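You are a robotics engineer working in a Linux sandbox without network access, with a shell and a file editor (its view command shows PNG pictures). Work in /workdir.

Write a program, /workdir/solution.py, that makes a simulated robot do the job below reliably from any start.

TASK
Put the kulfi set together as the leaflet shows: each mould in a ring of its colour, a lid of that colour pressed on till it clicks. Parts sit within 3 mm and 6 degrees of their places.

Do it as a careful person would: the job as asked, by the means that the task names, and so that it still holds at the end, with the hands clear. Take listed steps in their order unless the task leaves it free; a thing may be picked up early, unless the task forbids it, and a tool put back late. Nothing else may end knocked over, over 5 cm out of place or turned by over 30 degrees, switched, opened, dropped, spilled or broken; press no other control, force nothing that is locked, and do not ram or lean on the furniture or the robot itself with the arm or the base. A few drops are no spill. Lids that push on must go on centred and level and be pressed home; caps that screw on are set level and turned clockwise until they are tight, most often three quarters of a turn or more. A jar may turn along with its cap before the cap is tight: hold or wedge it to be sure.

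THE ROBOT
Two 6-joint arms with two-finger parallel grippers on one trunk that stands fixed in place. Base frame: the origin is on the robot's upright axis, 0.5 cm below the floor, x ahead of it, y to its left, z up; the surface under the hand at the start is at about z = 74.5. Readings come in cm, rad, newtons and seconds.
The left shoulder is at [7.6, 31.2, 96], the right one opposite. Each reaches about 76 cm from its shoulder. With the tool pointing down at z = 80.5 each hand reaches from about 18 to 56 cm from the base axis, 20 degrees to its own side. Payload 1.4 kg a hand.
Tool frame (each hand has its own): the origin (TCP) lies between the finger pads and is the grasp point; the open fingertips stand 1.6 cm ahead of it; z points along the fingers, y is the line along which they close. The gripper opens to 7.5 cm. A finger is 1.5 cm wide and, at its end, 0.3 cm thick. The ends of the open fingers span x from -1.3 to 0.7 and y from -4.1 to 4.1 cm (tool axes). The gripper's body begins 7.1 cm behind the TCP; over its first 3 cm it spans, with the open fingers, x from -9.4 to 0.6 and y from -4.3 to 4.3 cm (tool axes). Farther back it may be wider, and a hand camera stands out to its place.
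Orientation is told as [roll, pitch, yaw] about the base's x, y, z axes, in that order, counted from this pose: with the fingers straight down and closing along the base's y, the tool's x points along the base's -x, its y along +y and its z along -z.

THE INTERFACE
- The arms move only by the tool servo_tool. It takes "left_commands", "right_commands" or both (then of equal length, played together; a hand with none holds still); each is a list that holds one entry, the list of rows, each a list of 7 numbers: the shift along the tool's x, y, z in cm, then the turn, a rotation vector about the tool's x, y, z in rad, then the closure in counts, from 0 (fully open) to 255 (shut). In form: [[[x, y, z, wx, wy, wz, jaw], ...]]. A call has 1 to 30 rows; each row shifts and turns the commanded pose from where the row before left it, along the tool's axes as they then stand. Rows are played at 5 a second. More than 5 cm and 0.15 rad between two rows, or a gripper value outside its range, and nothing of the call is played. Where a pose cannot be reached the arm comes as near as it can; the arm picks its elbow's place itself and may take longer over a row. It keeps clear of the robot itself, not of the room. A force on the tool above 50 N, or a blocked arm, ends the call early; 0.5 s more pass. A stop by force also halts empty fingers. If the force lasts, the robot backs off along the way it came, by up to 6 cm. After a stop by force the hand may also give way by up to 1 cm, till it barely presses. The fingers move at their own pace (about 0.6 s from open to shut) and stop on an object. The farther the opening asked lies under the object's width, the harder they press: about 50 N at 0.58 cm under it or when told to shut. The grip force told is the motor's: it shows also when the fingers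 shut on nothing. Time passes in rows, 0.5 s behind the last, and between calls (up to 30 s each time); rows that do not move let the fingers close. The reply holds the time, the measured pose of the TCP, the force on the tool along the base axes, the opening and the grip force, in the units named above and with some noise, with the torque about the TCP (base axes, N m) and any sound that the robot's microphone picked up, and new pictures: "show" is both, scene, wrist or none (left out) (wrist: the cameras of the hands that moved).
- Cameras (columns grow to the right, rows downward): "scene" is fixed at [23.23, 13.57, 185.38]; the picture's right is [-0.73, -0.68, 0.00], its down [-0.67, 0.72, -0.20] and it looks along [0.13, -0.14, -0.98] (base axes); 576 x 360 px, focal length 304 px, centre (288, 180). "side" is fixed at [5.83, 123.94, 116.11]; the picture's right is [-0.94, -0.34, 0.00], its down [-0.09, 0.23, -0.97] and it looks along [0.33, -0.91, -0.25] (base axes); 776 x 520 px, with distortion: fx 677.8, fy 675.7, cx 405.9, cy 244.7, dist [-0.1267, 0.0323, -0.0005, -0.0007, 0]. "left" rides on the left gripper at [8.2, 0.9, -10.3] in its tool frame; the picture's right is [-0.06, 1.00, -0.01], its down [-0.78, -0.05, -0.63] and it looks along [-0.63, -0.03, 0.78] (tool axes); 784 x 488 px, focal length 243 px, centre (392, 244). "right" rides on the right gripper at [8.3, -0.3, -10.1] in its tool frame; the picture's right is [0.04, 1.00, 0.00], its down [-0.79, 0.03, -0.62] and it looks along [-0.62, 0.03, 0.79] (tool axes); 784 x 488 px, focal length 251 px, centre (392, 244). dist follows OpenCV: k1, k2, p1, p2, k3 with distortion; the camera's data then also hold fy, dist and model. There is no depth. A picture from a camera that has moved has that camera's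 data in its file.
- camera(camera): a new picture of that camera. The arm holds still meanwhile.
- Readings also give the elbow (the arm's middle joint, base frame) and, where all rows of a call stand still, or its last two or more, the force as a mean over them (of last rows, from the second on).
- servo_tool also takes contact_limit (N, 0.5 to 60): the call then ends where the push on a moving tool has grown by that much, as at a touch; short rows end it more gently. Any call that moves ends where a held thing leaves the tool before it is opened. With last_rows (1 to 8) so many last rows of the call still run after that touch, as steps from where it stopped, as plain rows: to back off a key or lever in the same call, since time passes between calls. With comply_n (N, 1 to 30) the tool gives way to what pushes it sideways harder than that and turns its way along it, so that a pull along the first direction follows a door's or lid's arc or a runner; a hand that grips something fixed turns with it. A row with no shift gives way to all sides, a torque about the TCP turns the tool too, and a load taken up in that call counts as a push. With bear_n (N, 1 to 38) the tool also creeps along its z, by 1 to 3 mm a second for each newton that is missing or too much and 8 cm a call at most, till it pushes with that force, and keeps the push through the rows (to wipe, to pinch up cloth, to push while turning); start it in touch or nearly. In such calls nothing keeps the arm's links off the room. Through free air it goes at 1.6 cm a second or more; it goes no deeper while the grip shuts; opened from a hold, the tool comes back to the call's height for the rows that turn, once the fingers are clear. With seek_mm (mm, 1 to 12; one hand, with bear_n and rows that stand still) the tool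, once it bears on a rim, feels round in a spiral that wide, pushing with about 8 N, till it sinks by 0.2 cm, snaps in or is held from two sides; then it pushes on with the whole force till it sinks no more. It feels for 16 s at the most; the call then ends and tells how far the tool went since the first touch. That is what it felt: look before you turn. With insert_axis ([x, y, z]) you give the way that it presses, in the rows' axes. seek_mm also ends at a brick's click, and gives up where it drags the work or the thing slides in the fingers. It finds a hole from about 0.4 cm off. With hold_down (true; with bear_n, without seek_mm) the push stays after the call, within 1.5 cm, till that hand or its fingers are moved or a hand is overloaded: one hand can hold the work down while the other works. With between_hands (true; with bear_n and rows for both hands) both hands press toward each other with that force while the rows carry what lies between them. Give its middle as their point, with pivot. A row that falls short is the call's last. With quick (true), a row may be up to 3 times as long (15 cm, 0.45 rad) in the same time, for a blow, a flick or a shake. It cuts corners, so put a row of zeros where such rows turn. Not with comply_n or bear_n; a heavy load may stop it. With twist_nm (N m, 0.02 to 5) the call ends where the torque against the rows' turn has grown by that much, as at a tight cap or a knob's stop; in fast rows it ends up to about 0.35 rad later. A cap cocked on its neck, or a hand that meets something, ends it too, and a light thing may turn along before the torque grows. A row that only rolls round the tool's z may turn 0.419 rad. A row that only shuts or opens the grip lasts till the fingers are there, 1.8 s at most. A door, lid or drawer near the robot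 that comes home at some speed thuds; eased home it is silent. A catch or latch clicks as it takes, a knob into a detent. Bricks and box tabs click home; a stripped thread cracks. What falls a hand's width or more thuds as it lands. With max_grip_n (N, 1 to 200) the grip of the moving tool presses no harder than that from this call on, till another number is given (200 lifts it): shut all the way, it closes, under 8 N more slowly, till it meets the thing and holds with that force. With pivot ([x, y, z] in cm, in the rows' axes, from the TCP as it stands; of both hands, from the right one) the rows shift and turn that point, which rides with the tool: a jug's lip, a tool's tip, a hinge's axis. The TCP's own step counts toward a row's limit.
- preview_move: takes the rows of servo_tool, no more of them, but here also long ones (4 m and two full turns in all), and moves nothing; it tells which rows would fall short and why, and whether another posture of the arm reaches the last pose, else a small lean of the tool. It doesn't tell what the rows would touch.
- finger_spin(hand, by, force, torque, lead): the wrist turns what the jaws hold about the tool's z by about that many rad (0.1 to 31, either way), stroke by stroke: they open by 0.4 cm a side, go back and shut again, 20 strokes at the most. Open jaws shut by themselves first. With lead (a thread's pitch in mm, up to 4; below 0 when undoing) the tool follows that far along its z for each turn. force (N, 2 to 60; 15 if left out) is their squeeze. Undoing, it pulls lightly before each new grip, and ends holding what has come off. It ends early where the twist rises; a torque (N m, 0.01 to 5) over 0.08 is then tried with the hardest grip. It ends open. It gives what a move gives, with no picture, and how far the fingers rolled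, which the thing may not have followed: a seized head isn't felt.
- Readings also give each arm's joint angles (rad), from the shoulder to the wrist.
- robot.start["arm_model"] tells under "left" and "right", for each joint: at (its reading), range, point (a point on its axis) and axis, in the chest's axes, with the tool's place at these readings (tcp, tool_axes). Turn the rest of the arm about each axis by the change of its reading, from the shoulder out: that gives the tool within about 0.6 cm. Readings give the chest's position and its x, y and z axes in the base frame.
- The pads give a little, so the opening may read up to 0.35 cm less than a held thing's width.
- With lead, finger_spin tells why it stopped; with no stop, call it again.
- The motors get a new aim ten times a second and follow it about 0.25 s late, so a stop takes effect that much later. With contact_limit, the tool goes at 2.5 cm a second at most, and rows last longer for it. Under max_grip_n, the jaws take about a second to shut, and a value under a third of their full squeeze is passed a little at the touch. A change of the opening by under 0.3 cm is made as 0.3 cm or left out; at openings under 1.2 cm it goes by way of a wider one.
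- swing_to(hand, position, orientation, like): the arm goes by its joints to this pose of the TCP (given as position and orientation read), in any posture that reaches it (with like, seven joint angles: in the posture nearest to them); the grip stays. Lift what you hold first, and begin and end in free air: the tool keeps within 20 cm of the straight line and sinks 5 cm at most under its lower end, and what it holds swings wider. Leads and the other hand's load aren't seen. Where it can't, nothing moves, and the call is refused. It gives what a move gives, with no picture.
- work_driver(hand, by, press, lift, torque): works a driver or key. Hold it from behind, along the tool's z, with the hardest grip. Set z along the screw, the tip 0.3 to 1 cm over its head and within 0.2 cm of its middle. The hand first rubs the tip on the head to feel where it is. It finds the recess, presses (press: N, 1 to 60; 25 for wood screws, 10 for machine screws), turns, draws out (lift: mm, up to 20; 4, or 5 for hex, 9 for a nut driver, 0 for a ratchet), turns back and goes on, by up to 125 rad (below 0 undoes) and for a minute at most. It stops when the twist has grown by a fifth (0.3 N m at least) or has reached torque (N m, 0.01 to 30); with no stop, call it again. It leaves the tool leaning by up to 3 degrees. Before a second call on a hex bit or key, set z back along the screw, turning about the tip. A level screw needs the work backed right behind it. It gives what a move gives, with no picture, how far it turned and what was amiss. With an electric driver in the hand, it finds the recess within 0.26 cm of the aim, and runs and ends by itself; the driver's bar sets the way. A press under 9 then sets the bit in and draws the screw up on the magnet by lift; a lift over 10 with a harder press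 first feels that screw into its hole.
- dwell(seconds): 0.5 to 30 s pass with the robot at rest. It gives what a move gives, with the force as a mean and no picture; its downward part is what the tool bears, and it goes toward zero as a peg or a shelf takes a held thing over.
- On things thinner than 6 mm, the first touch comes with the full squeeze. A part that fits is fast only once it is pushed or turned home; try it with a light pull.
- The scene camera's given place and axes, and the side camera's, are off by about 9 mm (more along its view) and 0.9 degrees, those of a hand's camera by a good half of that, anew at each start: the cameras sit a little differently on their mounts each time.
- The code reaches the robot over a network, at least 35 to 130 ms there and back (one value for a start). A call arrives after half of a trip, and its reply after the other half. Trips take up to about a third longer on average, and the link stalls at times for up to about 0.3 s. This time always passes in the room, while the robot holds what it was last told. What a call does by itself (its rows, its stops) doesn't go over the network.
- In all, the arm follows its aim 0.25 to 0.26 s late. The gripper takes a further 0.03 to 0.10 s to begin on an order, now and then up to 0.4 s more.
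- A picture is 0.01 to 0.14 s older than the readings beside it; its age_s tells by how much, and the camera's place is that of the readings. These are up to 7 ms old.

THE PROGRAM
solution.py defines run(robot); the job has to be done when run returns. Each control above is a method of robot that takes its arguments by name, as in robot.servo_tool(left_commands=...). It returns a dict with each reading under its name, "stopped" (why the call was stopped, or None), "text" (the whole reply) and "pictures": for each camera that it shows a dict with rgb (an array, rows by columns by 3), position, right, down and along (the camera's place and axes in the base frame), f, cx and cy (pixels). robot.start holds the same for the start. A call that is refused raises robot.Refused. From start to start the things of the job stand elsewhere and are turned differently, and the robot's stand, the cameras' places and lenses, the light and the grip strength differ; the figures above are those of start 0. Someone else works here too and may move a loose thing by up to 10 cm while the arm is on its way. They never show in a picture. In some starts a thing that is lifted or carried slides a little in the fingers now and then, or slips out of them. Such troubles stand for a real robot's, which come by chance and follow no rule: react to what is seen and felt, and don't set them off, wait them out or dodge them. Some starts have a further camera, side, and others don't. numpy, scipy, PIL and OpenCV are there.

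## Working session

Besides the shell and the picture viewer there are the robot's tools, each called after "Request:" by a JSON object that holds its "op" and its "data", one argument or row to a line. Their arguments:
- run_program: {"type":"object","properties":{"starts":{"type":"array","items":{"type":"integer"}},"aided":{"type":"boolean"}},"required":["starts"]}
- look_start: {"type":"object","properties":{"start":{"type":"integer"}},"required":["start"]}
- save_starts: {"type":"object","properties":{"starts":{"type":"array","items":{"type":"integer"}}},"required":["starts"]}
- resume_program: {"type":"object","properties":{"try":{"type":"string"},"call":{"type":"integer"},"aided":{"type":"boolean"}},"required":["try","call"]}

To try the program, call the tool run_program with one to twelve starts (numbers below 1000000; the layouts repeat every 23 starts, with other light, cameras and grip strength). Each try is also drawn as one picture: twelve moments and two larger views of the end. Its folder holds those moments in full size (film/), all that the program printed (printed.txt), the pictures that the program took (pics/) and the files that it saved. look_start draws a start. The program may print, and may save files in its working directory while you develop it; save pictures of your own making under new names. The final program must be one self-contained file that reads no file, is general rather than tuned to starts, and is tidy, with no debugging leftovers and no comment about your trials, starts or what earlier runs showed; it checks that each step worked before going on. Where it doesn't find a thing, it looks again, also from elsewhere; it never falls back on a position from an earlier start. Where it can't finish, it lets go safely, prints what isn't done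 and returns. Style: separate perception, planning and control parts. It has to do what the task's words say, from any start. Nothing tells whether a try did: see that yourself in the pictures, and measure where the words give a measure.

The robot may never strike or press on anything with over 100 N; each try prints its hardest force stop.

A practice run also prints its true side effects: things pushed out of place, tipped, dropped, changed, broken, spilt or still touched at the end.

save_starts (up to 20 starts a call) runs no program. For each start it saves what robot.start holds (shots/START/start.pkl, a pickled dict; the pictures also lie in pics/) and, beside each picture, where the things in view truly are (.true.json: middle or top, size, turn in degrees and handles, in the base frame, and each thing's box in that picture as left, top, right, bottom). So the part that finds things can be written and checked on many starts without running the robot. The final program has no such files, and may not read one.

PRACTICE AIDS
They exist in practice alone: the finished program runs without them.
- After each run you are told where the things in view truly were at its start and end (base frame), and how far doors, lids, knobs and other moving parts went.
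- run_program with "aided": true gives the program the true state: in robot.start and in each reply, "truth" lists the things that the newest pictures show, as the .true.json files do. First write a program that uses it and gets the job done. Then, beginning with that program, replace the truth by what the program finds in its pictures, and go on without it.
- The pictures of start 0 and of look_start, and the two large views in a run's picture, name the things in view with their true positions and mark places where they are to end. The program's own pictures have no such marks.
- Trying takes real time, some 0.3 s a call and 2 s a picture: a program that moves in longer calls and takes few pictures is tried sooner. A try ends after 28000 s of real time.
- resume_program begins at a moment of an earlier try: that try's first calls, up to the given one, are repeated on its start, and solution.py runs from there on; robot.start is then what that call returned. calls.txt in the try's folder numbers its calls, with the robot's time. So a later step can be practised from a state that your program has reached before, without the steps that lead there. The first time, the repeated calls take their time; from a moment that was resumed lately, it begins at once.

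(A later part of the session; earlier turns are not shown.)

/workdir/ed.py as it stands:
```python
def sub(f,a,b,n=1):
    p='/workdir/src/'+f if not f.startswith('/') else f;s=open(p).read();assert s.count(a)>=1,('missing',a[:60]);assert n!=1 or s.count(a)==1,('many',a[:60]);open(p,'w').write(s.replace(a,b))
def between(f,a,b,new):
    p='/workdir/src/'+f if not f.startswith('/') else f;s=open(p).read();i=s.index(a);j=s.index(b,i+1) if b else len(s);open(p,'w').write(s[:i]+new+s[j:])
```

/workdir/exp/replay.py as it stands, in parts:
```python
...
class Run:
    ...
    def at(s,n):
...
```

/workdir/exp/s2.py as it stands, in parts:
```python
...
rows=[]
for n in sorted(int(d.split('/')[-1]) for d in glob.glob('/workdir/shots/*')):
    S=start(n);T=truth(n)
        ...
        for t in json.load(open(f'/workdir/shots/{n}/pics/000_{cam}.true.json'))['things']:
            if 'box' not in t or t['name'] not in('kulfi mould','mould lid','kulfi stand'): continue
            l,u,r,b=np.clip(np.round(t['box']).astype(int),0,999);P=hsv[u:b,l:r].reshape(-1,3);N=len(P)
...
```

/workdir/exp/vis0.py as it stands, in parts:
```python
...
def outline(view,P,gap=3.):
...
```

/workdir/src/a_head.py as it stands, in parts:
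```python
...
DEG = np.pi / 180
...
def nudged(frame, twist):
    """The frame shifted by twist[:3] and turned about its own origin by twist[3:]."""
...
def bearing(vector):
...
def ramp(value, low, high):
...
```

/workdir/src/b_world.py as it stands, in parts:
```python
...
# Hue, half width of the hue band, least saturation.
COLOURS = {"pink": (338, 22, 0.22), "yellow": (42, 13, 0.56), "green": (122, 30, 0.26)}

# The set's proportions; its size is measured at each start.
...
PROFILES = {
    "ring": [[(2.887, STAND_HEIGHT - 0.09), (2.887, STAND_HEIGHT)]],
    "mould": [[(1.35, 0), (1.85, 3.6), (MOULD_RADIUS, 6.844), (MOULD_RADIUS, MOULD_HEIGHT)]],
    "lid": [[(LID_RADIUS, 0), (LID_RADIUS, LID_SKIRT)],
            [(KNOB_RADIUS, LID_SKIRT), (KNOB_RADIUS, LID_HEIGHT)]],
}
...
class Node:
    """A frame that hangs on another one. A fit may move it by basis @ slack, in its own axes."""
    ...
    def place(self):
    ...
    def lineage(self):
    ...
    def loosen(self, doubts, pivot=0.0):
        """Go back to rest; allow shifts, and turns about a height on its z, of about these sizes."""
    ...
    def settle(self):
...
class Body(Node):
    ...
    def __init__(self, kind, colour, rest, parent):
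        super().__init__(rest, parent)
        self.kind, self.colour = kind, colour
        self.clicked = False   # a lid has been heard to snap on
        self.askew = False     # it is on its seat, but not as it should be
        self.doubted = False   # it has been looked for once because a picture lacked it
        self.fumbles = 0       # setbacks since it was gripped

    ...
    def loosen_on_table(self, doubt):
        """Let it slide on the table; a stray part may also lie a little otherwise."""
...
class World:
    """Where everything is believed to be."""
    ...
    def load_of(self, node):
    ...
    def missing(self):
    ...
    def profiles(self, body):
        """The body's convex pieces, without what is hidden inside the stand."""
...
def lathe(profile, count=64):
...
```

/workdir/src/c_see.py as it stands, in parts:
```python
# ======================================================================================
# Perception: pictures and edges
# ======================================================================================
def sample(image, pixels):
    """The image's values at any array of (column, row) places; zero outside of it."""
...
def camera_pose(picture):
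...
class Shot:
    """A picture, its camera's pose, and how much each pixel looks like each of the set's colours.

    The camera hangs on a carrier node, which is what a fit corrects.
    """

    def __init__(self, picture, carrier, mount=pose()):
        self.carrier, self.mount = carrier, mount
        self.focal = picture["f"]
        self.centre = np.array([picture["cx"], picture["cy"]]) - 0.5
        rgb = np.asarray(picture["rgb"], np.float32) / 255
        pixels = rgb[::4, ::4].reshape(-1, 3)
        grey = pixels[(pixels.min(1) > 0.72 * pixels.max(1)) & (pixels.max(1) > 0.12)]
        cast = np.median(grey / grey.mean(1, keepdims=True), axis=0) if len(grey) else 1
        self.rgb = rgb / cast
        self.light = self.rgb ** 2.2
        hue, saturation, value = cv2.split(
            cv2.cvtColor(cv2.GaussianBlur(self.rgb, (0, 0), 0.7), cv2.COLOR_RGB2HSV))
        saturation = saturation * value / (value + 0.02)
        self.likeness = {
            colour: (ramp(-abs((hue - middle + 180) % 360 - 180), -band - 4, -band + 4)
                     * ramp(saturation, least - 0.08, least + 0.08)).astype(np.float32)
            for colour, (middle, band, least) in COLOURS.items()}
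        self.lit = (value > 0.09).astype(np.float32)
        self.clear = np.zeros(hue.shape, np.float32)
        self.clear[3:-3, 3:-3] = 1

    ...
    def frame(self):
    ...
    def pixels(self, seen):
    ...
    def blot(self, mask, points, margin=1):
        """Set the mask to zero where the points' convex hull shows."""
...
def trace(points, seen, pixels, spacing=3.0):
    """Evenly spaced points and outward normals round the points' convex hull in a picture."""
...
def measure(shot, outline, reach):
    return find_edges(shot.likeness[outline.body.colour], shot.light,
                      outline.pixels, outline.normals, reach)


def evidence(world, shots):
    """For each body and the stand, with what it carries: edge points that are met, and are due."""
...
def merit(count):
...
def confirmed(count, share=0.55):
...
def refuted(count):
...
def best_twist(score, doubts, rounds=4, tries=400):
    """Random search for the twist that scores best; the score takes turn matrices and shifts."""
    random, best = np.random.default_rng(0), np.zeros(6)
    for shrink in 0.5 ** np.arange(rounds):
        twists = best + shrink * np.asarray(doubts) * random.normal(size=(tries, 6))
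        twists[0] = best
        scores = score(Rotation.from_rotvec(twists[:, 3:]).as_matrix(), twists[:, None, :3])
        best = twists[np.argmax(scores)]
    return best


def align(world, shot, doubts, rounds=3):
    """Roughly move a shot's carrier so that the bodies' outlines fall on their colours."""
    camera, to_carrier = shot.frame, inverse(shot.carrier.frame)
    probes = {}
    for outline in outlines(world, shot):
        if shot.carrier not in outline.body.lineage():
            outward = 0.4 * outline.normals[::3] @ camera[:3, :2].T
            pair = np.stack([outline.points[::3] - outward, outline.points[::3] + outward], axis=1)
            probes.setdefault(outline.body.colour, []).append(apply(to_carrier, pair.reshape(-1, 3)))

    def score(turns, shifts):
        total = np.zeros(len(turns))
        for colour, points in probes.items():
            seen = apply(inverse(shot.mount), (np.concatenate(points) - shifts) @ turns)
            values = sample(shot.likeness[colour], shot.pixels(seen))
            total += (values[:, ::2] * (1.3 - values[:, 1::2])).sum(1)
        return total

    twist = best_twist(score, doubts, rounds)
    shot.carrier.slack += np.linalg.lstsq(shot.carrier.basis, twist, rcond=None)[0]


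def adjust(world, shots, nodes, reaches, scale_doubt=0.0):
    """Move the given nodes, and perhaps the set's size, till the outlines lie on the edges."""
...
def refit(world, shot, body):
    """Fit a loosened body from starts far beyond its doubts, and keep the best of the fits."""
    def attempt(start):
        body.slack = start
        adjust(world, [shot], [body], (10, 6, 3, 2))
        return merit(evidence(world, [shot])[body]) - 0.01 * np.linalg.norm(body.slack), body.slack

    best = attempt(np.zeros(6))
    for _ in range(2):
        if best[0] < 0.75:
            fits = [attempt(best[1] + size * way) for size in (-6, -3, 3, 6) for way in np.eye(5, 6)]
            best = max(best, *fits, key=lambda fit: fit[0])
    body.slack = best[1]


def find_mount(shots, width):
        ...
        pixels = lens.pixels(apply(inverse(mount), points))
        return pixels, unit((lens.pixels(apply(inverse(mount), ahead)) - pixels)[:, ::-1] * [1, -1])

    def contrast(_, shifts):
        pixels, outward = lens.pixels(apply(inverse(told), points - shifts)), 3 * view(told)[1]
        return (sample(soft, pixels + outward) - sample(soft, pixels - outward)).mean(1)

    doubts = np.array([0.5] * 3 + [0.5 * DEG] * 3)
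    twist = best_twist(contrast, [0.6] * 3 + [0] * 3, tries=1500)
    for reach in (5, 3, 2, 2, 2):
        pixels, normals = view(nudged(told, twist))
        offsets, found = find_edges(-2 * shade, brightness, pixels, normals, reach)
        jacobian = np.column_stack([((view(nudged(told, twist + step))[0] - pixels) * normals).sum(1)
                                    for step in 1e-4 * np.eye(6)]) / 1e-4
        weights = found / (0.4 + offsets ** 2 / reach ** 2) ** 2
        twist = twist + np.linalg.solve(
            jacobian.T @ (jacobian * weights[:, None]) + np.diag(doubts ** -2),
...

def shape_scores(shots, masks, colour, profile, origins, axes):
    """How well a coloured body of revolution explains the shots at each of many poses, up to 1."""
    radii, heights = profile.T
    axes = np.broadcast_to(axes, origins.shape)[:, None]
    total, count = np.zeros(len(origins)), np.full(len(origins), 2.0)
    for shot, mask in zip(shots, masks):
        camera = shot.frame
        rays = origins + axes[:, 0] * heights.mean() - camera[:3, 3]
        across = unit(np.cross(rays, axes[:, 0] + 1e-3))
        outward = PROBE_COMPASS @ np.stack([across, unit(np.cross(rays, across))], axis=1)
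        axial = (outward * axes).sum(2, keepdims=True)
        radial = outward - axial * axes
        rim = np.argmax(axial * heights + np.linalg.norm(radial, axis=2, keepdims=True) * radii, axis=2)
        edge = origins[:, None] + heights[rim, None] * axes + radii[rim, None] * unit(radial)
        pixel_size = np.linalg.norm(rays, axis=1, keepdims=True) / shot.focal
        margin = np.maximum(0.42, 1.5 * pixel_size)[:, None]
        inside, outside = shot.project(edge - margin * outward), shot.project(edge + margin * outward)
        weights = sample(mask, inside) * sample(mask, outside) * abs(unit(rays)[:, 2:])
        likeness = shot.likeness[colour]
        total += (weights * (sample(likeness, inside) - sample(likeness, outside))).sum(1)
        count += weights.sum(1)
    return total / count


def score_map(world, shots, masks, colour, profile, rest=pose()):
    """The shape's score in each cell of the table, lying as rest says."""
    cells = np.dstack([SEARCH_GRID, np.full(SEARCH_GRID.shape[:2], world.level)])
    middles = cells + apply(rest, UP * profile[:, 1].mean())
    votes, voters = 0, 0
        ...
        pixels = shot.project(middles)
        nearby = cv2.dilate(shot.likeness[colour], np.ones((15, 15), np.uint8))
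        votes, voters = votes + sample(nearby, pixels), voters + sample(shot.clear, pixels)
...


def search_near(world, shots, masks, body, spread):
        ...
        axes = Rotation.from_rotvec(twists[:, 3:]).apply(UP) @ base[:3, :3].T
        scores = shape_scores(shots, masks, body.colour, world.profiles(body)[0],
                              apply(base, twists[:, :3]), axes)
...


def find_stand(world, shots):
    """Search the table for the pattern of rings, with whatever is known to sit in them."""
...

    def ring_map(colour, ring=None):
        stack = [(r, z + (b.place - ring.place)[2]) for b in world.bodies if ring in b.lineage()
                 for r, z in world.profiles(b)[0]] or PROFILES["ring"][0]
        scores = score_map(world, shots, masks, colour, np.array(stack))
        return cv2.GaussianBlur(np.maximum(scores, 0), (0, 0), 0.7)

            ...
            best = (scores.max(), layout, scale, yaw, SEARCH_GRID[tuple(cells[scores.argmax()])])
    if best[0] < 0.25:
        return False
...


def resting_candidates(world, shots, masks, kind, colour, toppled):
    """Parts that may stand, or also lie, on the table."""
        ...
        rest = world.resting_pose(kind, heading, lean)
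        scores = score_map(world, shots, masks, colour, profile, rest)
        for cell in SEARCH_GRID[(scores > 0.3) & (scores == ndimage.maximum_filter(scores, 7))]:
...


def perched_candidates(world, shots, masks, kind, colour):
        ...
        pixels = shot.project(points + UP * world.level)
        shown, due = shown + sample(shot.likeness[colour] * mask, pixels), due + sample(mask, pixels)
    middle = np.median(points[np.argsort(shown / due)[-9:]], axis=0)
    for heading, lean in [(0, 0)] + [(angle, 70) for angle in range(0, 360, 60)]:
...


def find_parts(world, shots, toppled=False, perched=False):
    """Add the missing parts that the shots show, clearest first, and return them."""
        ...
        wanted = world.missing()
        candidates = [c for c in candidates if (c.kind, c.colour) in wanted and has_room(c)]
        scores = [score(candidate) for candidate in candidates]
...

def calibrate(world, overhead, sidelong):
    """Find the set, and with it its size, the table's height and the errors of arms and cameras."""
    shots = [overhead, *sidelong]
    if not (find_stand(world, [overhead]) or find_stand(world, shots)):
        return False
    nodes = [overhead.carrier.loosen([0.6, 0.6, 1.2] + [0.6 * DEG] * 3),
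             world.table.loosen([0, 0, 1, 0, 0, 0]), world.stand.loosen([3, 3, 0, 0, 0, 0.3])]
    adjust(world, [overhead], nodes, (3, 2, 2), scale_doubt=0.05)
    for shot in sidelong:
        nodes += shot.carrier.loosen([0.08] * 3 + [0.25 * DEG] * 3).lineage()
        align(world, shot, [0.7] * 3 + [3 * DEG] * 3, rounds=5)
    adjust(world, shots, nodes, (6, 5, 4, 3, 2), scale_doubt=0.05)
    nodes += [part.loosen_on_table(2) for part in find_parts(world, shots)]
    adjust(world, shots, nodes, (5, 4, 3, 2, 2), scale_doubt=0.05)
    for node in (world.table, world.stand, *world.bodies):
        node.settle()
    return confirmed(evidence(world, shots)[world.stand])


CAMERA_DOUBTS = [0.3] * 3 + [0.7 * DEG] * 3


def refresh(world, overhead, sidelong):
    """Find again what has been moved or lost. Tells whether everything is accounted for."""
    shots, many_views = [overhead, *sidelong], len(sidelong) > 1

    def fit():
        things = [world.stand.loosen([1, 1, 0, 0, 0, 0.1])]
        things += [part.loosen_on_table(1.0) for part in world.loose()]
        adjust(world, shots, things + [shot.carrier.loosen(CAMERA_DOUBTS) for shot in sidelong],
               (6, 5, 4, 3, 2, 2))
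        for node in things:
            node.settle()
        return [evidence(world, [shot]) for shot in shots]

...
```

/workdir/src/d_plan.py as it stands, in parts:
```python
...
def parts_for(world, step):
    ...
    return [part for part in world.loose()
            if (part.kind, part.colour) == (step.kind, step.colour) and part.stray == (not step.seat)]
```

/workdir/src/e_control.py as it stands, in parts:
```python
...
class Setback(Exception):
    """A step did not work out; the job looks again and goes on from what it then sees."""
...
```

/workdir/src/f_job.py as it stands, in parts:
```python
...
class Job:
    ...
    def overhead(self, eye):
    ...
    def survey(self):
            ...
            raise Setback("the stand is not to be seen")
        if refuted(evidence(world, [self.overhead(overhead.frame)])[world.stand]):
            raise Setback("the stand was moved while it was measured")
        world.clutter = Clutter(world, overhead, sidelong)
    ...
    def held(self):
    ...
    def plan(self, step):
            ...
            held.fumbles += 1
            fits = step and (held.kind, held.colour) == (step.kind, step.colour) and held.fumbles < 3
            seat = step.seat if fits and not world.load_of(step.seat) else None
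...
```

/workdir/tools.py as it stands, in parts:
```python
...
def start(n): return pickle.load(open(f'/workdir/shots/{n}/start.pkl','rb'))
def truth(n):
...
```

View /workdir/v/a.png

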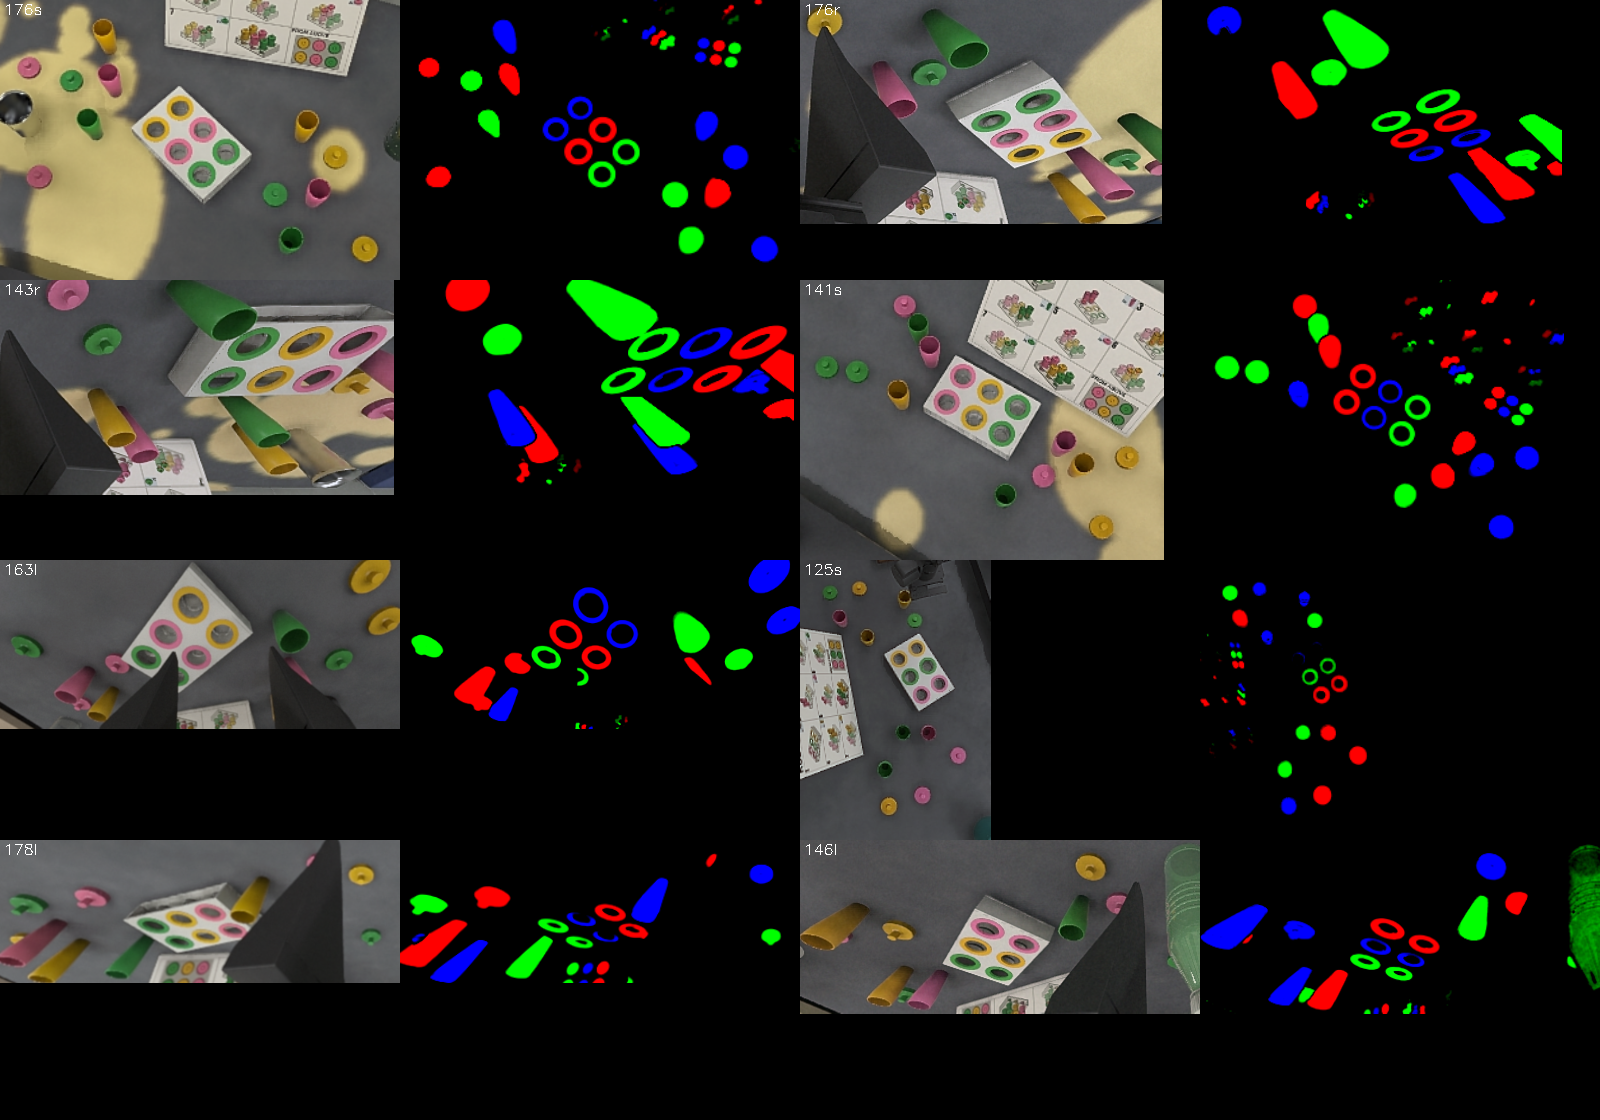

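```bash
cd /workdir && cp -r src /tmp/src_020 && python - <<'E'
from ed import *
sub('b_world.py','''COLOURS = {"pink": (338, 22, 0.22), "yellow": (42, 13, 0.56), "green": (122, 30, 0.26)}
''','''COLOURS = {"pink": (340, 23, 0.22), "yellow": (42, 13, 0.55), "green": (120, 30, 0.26)}
# The thin rings blur with the white stand, so they show paler.
RING_SATURATION = {"pink": 0.2, "yellow": 0.32, "green": 0.22}
''')
sub('b_world.py','''        self.kind, self.colour = kind, colour
''','''        self.kind, self.colour = self.sort = kind, colour
''')
between('c_see.py','        self.likeness = {\n','        self.lit =','''        self.likeness = {}
        for colour, (middle, band, least) in COLOURS.items():
            in_band = ramp(-abs((hue - middle + 180) % 360 - 180), -band - 4, -band + 4)
            solid, pale = (np.float32(in_band * ramp(saturation, limit - 0.08, limit + 0.08))
                           for limit in (least, RING_SATURATION[colour]))
            self.likeness |= {(kind, colour): pale if kind == "ring" else solid for kind in PROFILES}
''')
sub('c_see.py','looks like each of the set\'s colours.','looks like each sort of body.')
sub('c_see.py','shot.likeness[outline.body.colour]','shot.likeness[outline.body.sort]')
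sub('c_see.py','probes.setdefault(outline.body.colour,','probes.setdefault(outline.body.sort,')
sub('c_see.py','for colour, points in probes.items():','for sort, points in probes.items():')
sub('c_see.py','values = sample(shot.likeness[colour], shot.pixels(seen))','values = sample(shot.likeness[sort], shot.pixels(seen))')
sub('c_see.py','def shape_scores(shots, masks, colour,','def shape_scores(shots, masks, sort,')
sub('c_see.py','likeness = shot.likeness[colour]','likeness = shot.likeness[sort]')
sub('c_see.py','def score_map(world, shots, masks, colour,','def score_map(world, shots, masks, sort,')
sub('c_see.py','cv2.dilate(shot.likeness[colour]','cv2.dilate(shot.likeness[sort]')
sub('c_see.py','shape_scores(shots, masks, colour, profile,','shape_scores(shots, masks, sort, profile,')
sub('c_see.py','shape_scores(shots, masks, body.colour,','shape_scores(shots, masks, body.sort,',2)
sub('c_see.py','score_map(world, shots, masks, colour, np.array(stack))','score_map(world, shots, masks, (top, colour), np.array(stack))')
sub('c_see.py','''        stack = [(r, z + (b.place - ring.place)[2]) for b in world.bodies if ring in b.lineage()
                 for r, z in world.profiles(b)[0]] or PROFILES["ring"][0]
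''','''        stack = [(r, z + (b.place - ring.place)[2]) for b in world.bodies if ring in b.lineage()
                 for r, z in world.profiles(b)[0]] or PROFILES["ring"][0]
        top = "mould" if ring and world.load_of(ring) else "ring"
''')
sub('c_see.py','return cv2.GaussianBlur(np.maximum(scores, 0), (0, 0), 0.7)','return (np.maximum(scores, 0) + ndimage.maximum_filter(scores, 3)) / 2')
sub('c_see.py','score_map(world, shots, masks, colour, profile, rest)','score_map(world, shots, masks, (kind, colour), profile, rest)')
sub('c_see.py','''        shown, due = shown + sample(shot.likeness[colour] * mask, pixels), due + sample(mask, pixels)
''','''        shown = shown + sample(shot.likeness[kind, colour] * mask, pixels)
        due = due + sample(mask, pixels)
''')
sub('c_see.py','if (c.kind, c.colour) in wanted','if c.sort in wanted')
sub('d_plan.py','if (part.kind, part.colour) == (step.kind, step.colour) and','if part.sort == (step.kind, step.colour) and')
sub('f_job.py','(held.kind, held.colour) ==','held.sort ==')
E
cd exp; cat > s4.py <<'E'
from replay import *
import lib,inspect
src=open('/workdir/src/c_see.py').read();i=src.index('def find_stand');j=src.index('def resting_c')
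exec(src[i:j].replace("    if best[0] < ","    world.sc=best[0]\n    if best[0] < "),lib.__dict__)
o=[]
for n in sorted(int(d.split('/')[-1]) for d in glob.glob('/workdir/shots/*'))[int(sys.argv[1])::2]:
    p=start(n)['pictures']['scene'];s=Shot(p,Node(camera_pose(p)));st=[t for t in truth(n) if t['name']=='kulfi stand'][0]
    W=World();W.sc=0;ok=lib.find_stand(W,[s]);e=np.linalg.norm(W.stand.place[:2]-st['centre'][:2]);c=[0,1]
    if ok:
        nodes=[s.carrier.loosen([0.6, 0.6, 1.2] + [0.6 * DEG] * 3),W.table.loosen([0, 0, 1, 0, 0, 0]),W.stand.loosen([3, 3, 0, 0, 0, 0.3])]
        adjust(W,[s],nodes,(3,2,2),scale_doubt=0.05);c=evidence(W,[s])[W.stand]
    V=World();V.sc=0
    for l in s.likeness.values(): s.blot(l,lathe([(13,0)])+st['centre'])
    lib.find_stand(V,[s])
    print('%.2f'%W.sc,n,ok,'err %.1f yaw %.0f'%(e,bearing(W.stand.frame[:,0])/DEG-st['yaw']),'ev %.2f'%(c[0]/c[1]),'false %.2f'%V.sc)
E
(python s4.py 0 >/tmp/a0 & python s4.py 1 > /tmp/a1; wait); cat /tmp/a0 /tmp/a1 | sort > /tmp/a; head -14 /tmp/a; echo; sort -k11 -n -r /tmp/a | head -4; echo;  sort -k5 -n -r /tmp/a | head -4;echo;  sort -k9 -n /tmp/a | head -8
```

```text
0.29 145 True err 2.2 yaw 0 ev 0.34 false 0.25
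0.37 136 True err 2.9 yaw -1 ev 0.46 false 0.29
0.39 178 True err 1.6 yaw 0 ev 0.53 false 0.21
0.43 166 True err 0.5 yaw 1 ev 0.59 false 0.25
0.45 122 True err 5.7 yaw -0 ev 0.57 false 0.20
0.51 107 True err 0.7 yaw 1 ev 0.69 false 0.25
0.51 123 True err 1.1 yaw 1 ev 0.70 false 0.23
0.51 134 True err 1.4 yaw -0 ev 0.66 false 0.30
0.51 155 True err 0.2 yaw 0 ev 0.68 false 0.23
0.52 147 True err 2.0 yaw 1 ev 0.65 false 0.25
0.54 15 True err 1.0 yaw -1 ev 0.67 false 0.20
0.54 25 True err 0.1 yaw 0 ev 0.71 false 0.26
0.57 30 True err 1.3 yaw 0 ev 0.73 false 0.24
0.58 132 True err 3.3 yaw 1 ev 0.88 false 0.25

0.77 135 True err 1.0 yaw -1 ev 0.94 false 0.39
0.70 17 True err 1.6 yaw 1 ev 0.93 false 0.37
0.73 20 True err 1.2 yaw 0 ev 0.97 false 0.36
0.73 112 True err 1.1 yaw -0 ev 0.99 false 0.35

0.45 122 True err 5.7 yaw -0 ev 0.57 false 0.20
0.75 168 True err 4.3 yaw -0 ev 0.98 false 0.23
0.65 29 True err 3.7 yaw -1 ev 0.94 false 0.31
0.73 130 True err 3.6 yaw 0 ev 0.97 false 0.23

0.29 145 True err 2.2 yaw 0 ev 0.34 false 0.25
0.37 136 True err 2.9 yaw -1 ev 0.46 false 0.29
0.39 178 True err 1.6 yaw 0 ev 0.53 false 0.21
0.45 122 True err 5.7 yaw -0 ev 0.57 false 0.20
0.43 166 True err 0.5 yaw 1 ev 0.59 false 0.25
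0.52 147 True err 2.0 yaw 1 ev 0.65 false 0.25
0.51 134 True err 1.4 yaw -0 ev 0.66 false 0.30
0.54 15 True err 1.0 yaw -1 ev 0.67 false 0.20
```

```bash
cd /workdir/exp && cat > s5.py <<'E'
from replay import *
import time
rng=np.random.default_rng(int(sys.argv[1]));amp=float(sys.argv[2]);blind=len(sys.argv)>3;bad=0;n=0;t=time.time()
for d in sorted(glob.glob('/workdir/runs/019*')+glob.glob('/workdir/runs/020*')+glob.glob('/workdir/runs/015*'))[int(sys.argv[1])%2::2]:
    R=Run(d.split('/')[-1])
    for k in range(2 if amp else 1):
        W,shots,_,tr=R.at(R.calls[0]);a=rng.uniform(0,6.3)
        shots[0].carrier.rest=nudged(shots[0].carrier.rest,np.r_[0,0,0,amp*DEG*np.cos(a),amp*DEG*np.sin(a),0])
        if blind:
            for c in COLOURS: shots[0].likeness['ring',c]*=0
        ok=calibrate(W,shots[0],shots[1:]);ev=[sum(c for b,c in evidence(W,[s]).items() if b is not W.stand) for s in shots] if W.bodies else []
        sh=np.array([c[0]/(c[1]+1e-9) for c in ev]);st=[t for t in R.start['truth'] if t['name']=='kulfi stand'][0];n+=1
        if not ok or W.missing() or sh.min()<.75 or not amp and not blind: bad+=1;print(d[-11:],ok,len(W.missing()),'ev',sh.round(2),'err',(W.stand.place[:2]-st['centre'][:2]).round(1),'s %.3f %.3f'%(W.scale,st['size'][0]/22))
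print('shown',bad,'of',n,'%.1fs each'%((time.time()-t)/n))
E
(python s5.py 0 2.2 >/tmp/a0 & python s5.py 1 2.2 > /tmp/a1; wait); cat /tmp/a0 /tmp/a1
```

```text
015_start12 True 0 ev [0.95 0.96 1.   0.97 0.96 0.18 0.99 0.97 0.95] err [ 0.3 -0.7] s 1.039 1.036
015_start21 True 0 ev [0.96 0.96 0.98 0.95 0.97 0.87 0.15 0.94 0.96] err [-0.9  1.8] s 0.947 0.977
/015_start8 True 0 ev [0.97 0.95 0.99 0.05 0.95 0.9  0.15 0.96 0.98] err [ 2.8 -2. ] s 0.950 0.950
019_start45 True 0 ev [0.96 0.96 0.99 0.98 0.99 0.95 0.1  0.95 0.97] err [ 0.9 -0.8] s 0.965 0.950
019_start45 True 0 ev [0.96 0.96 1.   0.98 0.99 0.95 0.1  0.95 0.97] err [ 1.1 -0.6] s 0.966 0.950
020_start37 True 0 ev [0.96 0.95 0.97 0.97 0.97 0.95 0.97 0.96 0.1 ] err [0.  0.4] s 0.955 0.955
020_start39 True 0 ev [0.94 0.94 0.97 0.92 0.94 0.91 0.26 0.94 0.95] err [-2.2  0.8] s 0.914 0.941
shown 7 of 24 2.9s each
019_start46 True 0 ev [0.96 0.96 0.99 0.98 0.97 0.95 0.97 0.97 0.11] err [0.6 0.4] s 0.947 0.950
020_start38 True 3 ev [0.96 0.96 0.31 0.96 0.15 0.96 1.   0.95 0.98] err [-5.  -1.6] s 0.919 0.973
020_start40 True 3 ev [0.94 0.96 0.97 0.97 0.96 0.95 0.51 0.95 0.2 ] err [-4.5  0.9] s 0.885 0.941
020_start40 True 0 ev [0.95 0.97 0.97 0.98 0.96 0.94 0.26 0.96 0.97] err [-2.   0.8] s 0.911 0.941
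020_start42 True 3 ev [0.98 0.21 0.26 0.13 0.99 0.92 0.97 0.97 0.98] err [-1.9 -3. ] s 0.922 0.977
020_start44 True 0 ev [0.98 0.15 0.99 0.97 0.97 0.9  0.07 0.95 0.97] err [-1.2  0.2] s 0.965 0.977
shown 6 of 24 2.9s each
```

```bash
cd /workdir && grep -c "RING_SATURATION" src/c_see.py && python - <<'E'
from ed import *
sub('c_see.py','''    """Random search for the twist that scores best; the score takes turn matrices and shifts."""''','''    """Random search for the best twist and its score; the score takes turn matrices and shifts."""''')
sub('c_see.py','''        best = twists[np.argmax(scores)]
    return best
''','''        best = twists[np.argmax(scores)]
    return best, scores.max()
''')
sub('c_see.py','''    """Roughly move a shot's carrier so that the bodies' outlines fall on their colours."""''','''    """Roughly move a shot's carrier till the outlines fall on their colours; tell what share does."""''')
sub('c_see.py','''        total = np.zeros(len(turns))
''','''        total, count = np.zeros(len(turns)), 2
''')
sub('c_see.py','''            total += (values[:, ::2] * (1.3 - values[:, 1::2])).sum(1)
        return total

    twist = best_twist(score, doubts, rounds)
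    shot.carrier.slack += np.linalg.lstsq(shot.carrier.basis, twist, rcond=None)[0]
''','''            total += (values[:, ::2] * (1 - values[:, 1::2] / 1.3)).sum(1)
            count += values.shape[1] / 2
        return total / count

    twist, share = best_twist(score, doubts, rounds)
    shot.carrier.slack += np.linalg.lstsq(shot.carrier.basis, twist, rcond=None)[0]
    return share
''')
sub('c_see.py','twist = best_twist(contrast,','twist, _ = best_twist(contrast,')
sub('c_see.py','if best[0] < 0.25:','if best[0] < (0.25 if rings else 0.42):')
between('c_see.py','def calibrate(','CAMERA_DOUBTS =','''def calibrate(world, overhead, sidelong):
    """Find the set, and with it its size, the table's height and the errors of arms and cameras.

    The shots join the fit one by one, each only once it is seen to agree with those before it.
    """
    shots = [overhead, *sidelong]
    fitted = next(([shot] for shot in shots if find_stand(world, [shot])), None)
    if not fitted:
        return False
    nodes = [overhead.carrier.loosen([0.6, 0.6, 1.2] + [0.8 * DEG] * 3),
             world.table.loosen([0, 0, 1, 0, 0, 0]), world.stand.loosen([6, 6, 0, 0, 0, 0.3])]
    for shot in sidelong:
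        nodes += shot.carrier.loosen([0.08] * 3 + [0.25 * DEG] * 3).lineage()

    def fit(*reaches):
        adjust(world, fitted, nodes, reaches, scale_doubt=0.05)

    fit(3, 2, 2)
    for doubt in np.array([3, 5, 2]) * DEG:
        for shot in [shot for shot in shots if shot not in fitted]:
            if align(world, shot, [0.7] * 3 + [doubt] * 3, rounds=5) > 0.6:
                fitted.append(shot)
                fit(6, 4, 3)
            else:
                shot.carrier.slack[:] = 0
        if len(fitted) > 0.6 * len(shots):
            nodes += [part.loosen_on_table(2) for part in find_parts(world, fitted)]
            fit(5, 4, 3, 2, 2)
    for node in (world.table, world.stand, *world.bodies):
        node.settle()
    return len(fitted) > 0.6 * len(shots) and confirmed(evidence(world, fitted)[world.stand])


''')
sub('f_job.py','''        if refuted(evidence(world, [self.overhead(overhead.frame)])[world.stand]):
''','''        before, after = (evidence(world, [shot]) for shot in (overhead, self.overhead(overhead.frame)))
        if confirmed(before[world.stand]) and merit(after[world.stand]) < 0.7 * merit(before[world.stand]):
''')
between('f_job.py','        before, after = (evidence','            raise Setback("the stand was moved','''        before, after = (merit(evidence(world, [shot])[world.stand])
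                         for shot in (overhead, self.overhead(overhead.frame)))
        if after < before - 0.3:
''')
E
cd exp; (python s5.py 0 2.2 >/tmp/a0 & python s5.py 1 2.2 > /tmp/a1; wait); cat /tmp/a0 /tmp/a1;  (python s5.py 0 0 b >/tmp/a0 & python s5.py 1 0 b > /tmp/a1; wait); cat /tmp/a0 /tmp/a1 | cut -c1-150
```

```text
1
shown 0 of 24 3.7s each
shown 0 of 24 3.7s each
015_start12 True 0 ev [0.18 0.96 0.99 0.97 0.97 0.98 0.99 0.97 0.96] err [-0.5 -0.6] s 1.036 1.036
015_start21 True 0 ev [0.09 0.96 0.98 0.95 0.97 0.87 0.9  0.93 0.96] err [ 0.3 -0.5] s 0.980 0.977
/015_start8 True 0 ev [0.09 0.95 0.98 0.98 0.96 0.91 0.97 0.96 0.98] err [ 0.6 -0.7] s 0.953 0.950
019_start45 True 0 ev [0.59 0.96 1.   0.98 0.98 0.96 0.94 0.96 0.97] err [-0.   0.1] s 0.947 0.950
019_start47 True 0 ev [0.07 0.95 0.98 0.96 0.97 0.92 0.99 0.96 0.98] err [ 0.8 -0.4] s 0.976 0.977
019_start56 True 0 ev [0.01 0.95 0.96 0.96 0.97 0.94 0.95 0.96 0.96] err [-0.6  0. ] s 1.000 1.000
020_start37 True 0 ev [0.62 0.95 0.97 0.97 0.97 0.95 0.97 0.97 0.97] err [0.1 0.2] s 0.952 0.955
020_start39 True 0 ev [0.03 0.95 0.97 0.93 0.94 0.91 0.96 0.93 0.95] err [-1.3 -0.3] s 0.938 0.941
020_start41 True 0 ev [0.05 0.97 0.99 0.98 0.96 0.94 0.99 0.95 0.96] err [-0.3 -0. ] s 0.984 0.986
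020_start43 True 0 ev [0.62 0.96 0.98 0.98 0.99 0.98 0.97 0.97 0.97] err [-0.7  0.2] s 1.062 1.059
020_start48 True 0 ev [0.13 0.98 0.99 0.98 0.99 0.98 0.98 0.98 0.99] err [ 0.3 -0.1] s 1.038 1.041
020_start50 True 0 ev [0.04 0.96 0.98 0.98 0.96 0.93 0.98 0.97 0.97] err [-0.5 -0.2] s 0.958 0.964
shown 12 of 12 3.7s each
015_start13 True 0 ev [0.06 0.98 0.98 0.97 0.97 0.92 0.97 0.94 0.96] err [-0.7 -0.6] s 0.936 0.936
/015_start6 True 0 ev [0.02 0.95 0.98 0.97 0.97 0.97 0.96 0.97 0.98] err [-1.1 -0.5] s 0.955 0.950
/015_start9 True 0 ev [0.21 0.96 0.97 0.95 0.96 0.97 0.95 0.97 0.97] err [ 1.1 -0.3] s 0.980 0.982
019_start46 True 0 ev [0.61 0.96 0.99 0.97 0.97 0.94 0.96 0.96 0.98] err [-0.  -0.2] s 0.950 0.950
019_start53 True 0 ev [0.18 0.97 0.99 0.99 0.99 0.97 0.96 0.96 0.97] err [ 0.7 -0.3] s 0.975 0.977
019_start57 True 0 ev [0.64 0.96 0.98 0.98 0.98 0.96 0.97 0.99 0.98] err [-0.5  0.1] s 0.957 0.964
020_start38 True 0 ev [0.19 0.94 0.99 0.95 0.98 0.96 1.   0.96 0.99] err [-0.4 -0. ] s 0.970 0.973
020_start40 True 0 ev [0.3  0.96 0.97 0.98 0.96 0.94 0.98 0.97 0.98] err [-0.4 -0.8] s 0.944 0.941
020_start42 True 0 ev [0.14 0.97 0.97 0.99 0.99 0.92 0.98 0.96 0.97] err [ 0.1 -0.1] s 0.974 0.977
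020_start44 True 0 ev [0.21 0.97 0.98 0.97 0.97 0.91 0.88 0.95 0.97] err [ 0.3 -0.5] s 0.979 0.977
020_start49 True 0 ev [0.16 0.97 0.99 0.99 0.98 0.95 0.95 0.97 0.95] err [ 0.1 -1.3] s 1.037 1.041
020_start51 True 0 ev [0.22 0.98 0.98 0.97 0.98 0.98 0.96 0.97 0.99] err [0.3 0.3] s 1.063 1.068
shown 12 of 12 3.8s each
```

```bash
cd /workdir/exp; (python s5.py 2 3.5 >/tmp/a0 & python s5.py 1 0 > /tmp/a1; wait); cat /tmp/a0; cut -c1-150 /tmp/a1 | tail -7; awk '$1>=487 && $1<=540' ../runs/020_start41/trace.txt | grep -v "mv . 1 " | cut -c1-200
```

```text
020_start43 True 0 ev [0.96 0.   0.33 0.01 0.01 0.98 0.97 0.98 0.98] err [-2.3 -1.5] s 1.041 1.059
shown 1 of 24 4.4s each
020_start38 True 0 ev [0.97 0.94 0.99 0.95 0.98 0.96 0.99 0.96 0.98] err [-0.4  0. ] s 0.969 0.973
020_start40 True 0 ev [0.97 0.97 0.97 0.98 0.96 0.93 0.98 0.96 0.98] err [-0.4 -0.6] s 0.944 0.941
020_start42 True 0 ev [0.98 0.98 0.97 0.99 0.99 0.92 0.97 0.96 0.98] err [-0.  -0.1] s 0.974 0.977
020_start44 True 0 ev [0.98 0.97 0.98 0.96 0.97 0.91 0.88 0.95 0.97] err [ 0.1 -0.1] s 0.979 0.977
020_start49 True 0 ev [0.96 0.98 0.99 0.99 0.98 0.95 0.95 0.97 0.96] err [-0.3 -0.7] s 1.037 1.041
020_start51 True 0 ev [0.97 0.98 0.98 0.98 0.98 0.98 0.96 0.98 0.99] err [0.2 0.3] s 1.061 1.068
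shown 12 of 12 4.5s each
 489     glide [ 0.01 -0.01 -0.07  0.09 -0.22  0.04] 
 490       mv l 2 [56.39 11.63 86.07] lag [ 0.71 -0.82  2.26] F [0 0 4] w 1.33 dq 0.5 -2.1 -0.8 -0.4 -0.1 -0.0   
 491       mv l 2 [56.32 11.64 85.9 ] lag [ 1.57 -1.12  3.49] F [ 3 -2  9] w 1.33 dq 0.5 -3.0 -1.2 -1.5 0.1 -0.0  snap 
 491   !! None snap
 492       mv l 7 [56.43 11.66 86.05] lag [-0.14 -0.53  0.8 ] F [-1  0  2] w 1.33 dq 0.5 -0.9 0.0 0.4 -0.3 0.1   
 492     press 3
 493       mv l 3 [56.43 11.66 86.05] lag [-0.14 -0.53  0.8 ] F [-2  1  0] w 3.75 dq 0.5 -0.9 0.0 0.4 -0.3 0.1   
 494       mv l 8 [56.4  11.7  92.13] lag [-0.17 -0.49 -0.12] F [-5  2 -3] w 3.75 dq 0.5 -0.7 1.6 -1.3 -0.3 -0.0   
 495    track cam [ 0.25  0.11 -0.31  0.63 -0.05  0.72] tgt [56.24 13.61 83.25] 39/44 396/413 lean [-0.03  0.02 -0.01  0.03  0.61]
 495    track cam [ 0.24  0.13 -0.3   0.64  0.01  0.7 ] tgt [56.32 13.64 83.16] 39/44 398/412 seat [-0.1   0.13 -0.1  -0.1   0.91]
 495    track cam [ 0.24  0.14 -0.3   0.65  0.04  0.69] tgt [56.01 13.64 75.55] 40/42 396/410 seat [-0.09 -0.15 -0.1  -2.78 -0.23]
 495 PLAN 1.3s green lid [ 51.73 -12.87] left t37 h-43 c1.0 -> left t37 h-20 c0.6  c1.6
 496       mv l 28 [ 50.49 -14.16  84.66] lag [-0.02 -0.17  0.84] F [-2  3  0] w 3.75 dq 0.1 0.2 -2.4 2.1 0.1 0.3   
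 497    track cam [ 0.53 -0.   -0.51 -0.37  0.28  0.24] tgt [ 52.52 -13.7   74.95] 66/66 66/66
 498       mv l 2 [ 52.1  -15.61  82.72] lag [ 0.21 -0.44  0.77] F [-3  4  1] w 3.75 dq 0.3 0.7 -2.7 0.7 0.6 0.4   
 499     glide [ 0.63 -0.61  0.48 -1.55 -1.19 -0.19] 
 500    track cam [ 0.23 -0.04 -0.19 -0.51  0.58  0.39] tgt [ 52.96 -14.    74.95] 73/73 73/73
 506     glide [ 0.78 -0.68  0.42 -2.19 -1.54 -0.15] 
 507       mv l 6 [ 51.49 -14.88  78.51] lag [-0.45 -0.04 -1.04] F [ 4 -3 -1] w 0.0 dq 0.5 1.2 -0.3 0.2 0.4 0.3   
 508       mv l 3 [ 51.49 -14.92  78.65] lag [-0.45 -0.08 -0.9 ] F [0 1 0] w 3.61 dq 0.5 1.2 -0.6 0.6 0.4 0.3   
 508 SETBACK the fingers missed the green lid
 509       mv l 6 [ 51.58 -14.91  83.17] lag [-0.22 -0.21 -1.35] F [ 2 -3 -1] w 3.61 dq 0.3 1.6 -0.4 -0.6 0.4 0.3   
 510       mv l 25 [ 30.14  25.41 107.34] lag [ 0.51 -0.44  0.34] F [ 1 -1  1] w 3.61 dq 1.2 0.4 -0.8 -0.6 0.8 0.6   
 512 WORLD True 0.4s s 0.9610 z 74.95 stand [52.42 13.76] -93.8 yl[43.  53.6] yl[43.1 42.3] gl[ 51.9 -13.4] []
 512 PLAN 1.0s green lid [ 51.92 -13.42] right t37 h45 c1.3 -> right t37 h34 c0.8  c2.1
 513       mv l 20 [ 11.52  50.19 107.68] lag [ 0.09 -0.11 -0.32] F [ 0  0 -1] w 3.61 dq 0.4 -0.6 1.2 -0.8 0.2 -0.0   
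 514       mv r 30 [ 53.07 -17.02  97.74] lag [ 1.22 -0.05 16.29] F [ 0 -1  1] w 3.75 dq -0.3 -3.9 -32.8 38.4 0.3 0.4   
 515       mv r 12 [ 52.01 -17.16  82.02] lag [ 0.16 -0.19  0.57] F [1 1 1] w 3.75 dq -0.2 -0.7 -0.0 0.3 0.3 0.2   
 516    track cam [ 1.24 -0.06  0.97 -1.29  3.28 -0.25] tgt [ 52.07 -13.16  74.95] 73/74 73/74
 517       mv r 2 [ 52.35 -16.54  81.62] lag [ 0.12 -0.51  0.11] F [1 0 1] w 3.75 dq -0.3 -0.1 -0.3 0.7 0.6 -0.8   
 524     glide [ 0.07  0.01  0.26  0.41  0.26 -0.6 ] 
 525    track cam [ 1.28  0.04  0.88 -1.47  3.41 -0.33] tgt [ 52.17 -13.07  74.95] 81/82 81/82
 531     glide [-0.02 -0.01 -0.11  0.61 -0.93 -0.78] 
 532       mv r 6 [ 52.57 -16.2   77.34] lag [-0.2  -0.28  0.11] F [-1  0  0] w 1.31 dq -0.1 -0.6 0.7 0.1 0.3 -0.4   
 533       mv r 7 [ 52.38 -16.36  81.93] lag [-0.39 -0.44 -1.3 ] F [ 2  1 -2] w 1.31 dq -0.2 1.2 0.9 -0.8 0.3 -0.4   
 534       mv r 27 [49.85 10.76 87.2 ] lag [0.37 0.18 1.55] F [2 2 3] w 1.31 dq 0.0 -1.6 0.3 -0.6 0.5 -0.3   
 535    track cam [ 2.9  -0.24  2.64 -2.18  3.62 -0.26] tgt [49.03 15.67 75.69] 15/23 220/397 lean [ 0.   -0.01  0.03 -0.25 -0.06] load [1.51 0.18 3.13] 25.3 12/17 tilt 9.8 3 REFUTED green mould [ 3. 
 535 SETBACK the green mould is not where it was
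 536       mv r 6 [48.87  9.8  88.83] lag [-0.07 -0.25 -1.56] F [-1  0 -1] w 1.31 dq 0.0 0.2 2.9 -1.6 0.5 -0.5   
 537       mv r 22 [ 30.13 -25.84 107.17] lag [ 0.51 -0.03  0.17] F [1 1 1] w 1.31 dq 0.1 0.7 -0.6 -0.5 0.5 0.1   
 539 WORLD True 0.5s s 0.9610 z 74.95 stand [52.4  13.78] -94.0 yl[43.  53.6] yl[43.2 42.2] []
 539 PLAN 1.5s green lid [ 28.54 -23.43] right t0 h0 c0.0 -> right t25 h62 c0.1 TABLE [28. -4.] lean 0 c0.1
 540       mv r 19 [30.49 -6.11 84.56] lag [ 0.35 -0.03  0.24] F [0 0 1] w 1.31 dq -0.4 -0.0 -0.7 0.5 0.3 0.2   
```

```bash
cd /workdir && python - <<'E'
from ed import *
between('c_see.py','    fit(3, 2, 2)\n    for doubt','CAMERA_DOUBTS =','''    for doubt in np.array([3, 5, 3, 2]) * DEG:
        fit(3, 2, 2)
        for shot in [shot for shot in shots if shot not in fitted]:
            if align(world, shot, [0.7] * 3 + [doubt] * 3, rounds=5) > 0.6:
                fitted.append(shot)
                fit(6, 4, 3)
            else:
                shot.carrier.slack[:] = 0
        if len(fitted) > len(shots) / 2:
            nodes += [part.loosen_on_table(2) for part in find_parts(world, fitted)]
            fit(5, 4, 3, 2, 2)
        fitted = [shot for shot in fitted if confirmed(sum(evidence(world, [shot]).values()))]
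        if len(fitted) == len(shots) and not world.missing():
            break
    for node in (world.table, world.stand, *world.bodies):
        node.settle()
    return len(fitted) > 0.7 * len(shots) and confirmed(evidence(world, fitted)[world.stand])


''')
E
cd exp; (python s5.py 2 3.5 >/tmp/a0 & python s5.py 3 3.5 > /tmp/a1; wait); cat /tmp/a0 /tmp/a1; grep -m1 WORLD ../runs/020_start41/trace.txt | cut -c1-80
python - <<'E'
import glob,re,numpy as np
o=[]
for f in glob.glob('/workdir/runs/019*/trace.txt')+glob.glob('/workdir/runs/020*/trace.txt')+glob.glob('/workdir/runs/015*/trace.txt'):
    T=open(f).read().split('\n')
    for a,b in zip(T,T[1:]):
        if 'glide' in a and re.search(r'mv . 6 ',b):
            v=np.array(re.findall(r'\[(.*)\]',a)[0].split(),float);o.append((round(float(np.hypot(*v[:2])),2),float(v[2]),f.split('/')[-2],a.split()[0]))
print(len(o),sorted(o)[-8:],np.median([x[0] for x in o]))
E
```

```text
shown 0 of 24 3.6s each
shown 0 of 24 3.3s each
  25 WORLD True 2.4s s 0.9610 z 74.95 stand [52.41 13.75] -93.8 gl[36.7  0.5] gm
287 [(0.28, 0.2, '015_start13', '377'), (0.3, 0.24, '020_start44', '572'), (0.37, 0.26, '020_start51', '334'), (0.41, 0.24, '020_start39', '444'), (0.49, 0.37, '015_start6', '271'), (0.61, 0.68, '020_start41', '97'), (1.03, 0.42, '020_start41', '506'), (1.27, 0.21, '015_start13', '571')] 0.06
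```

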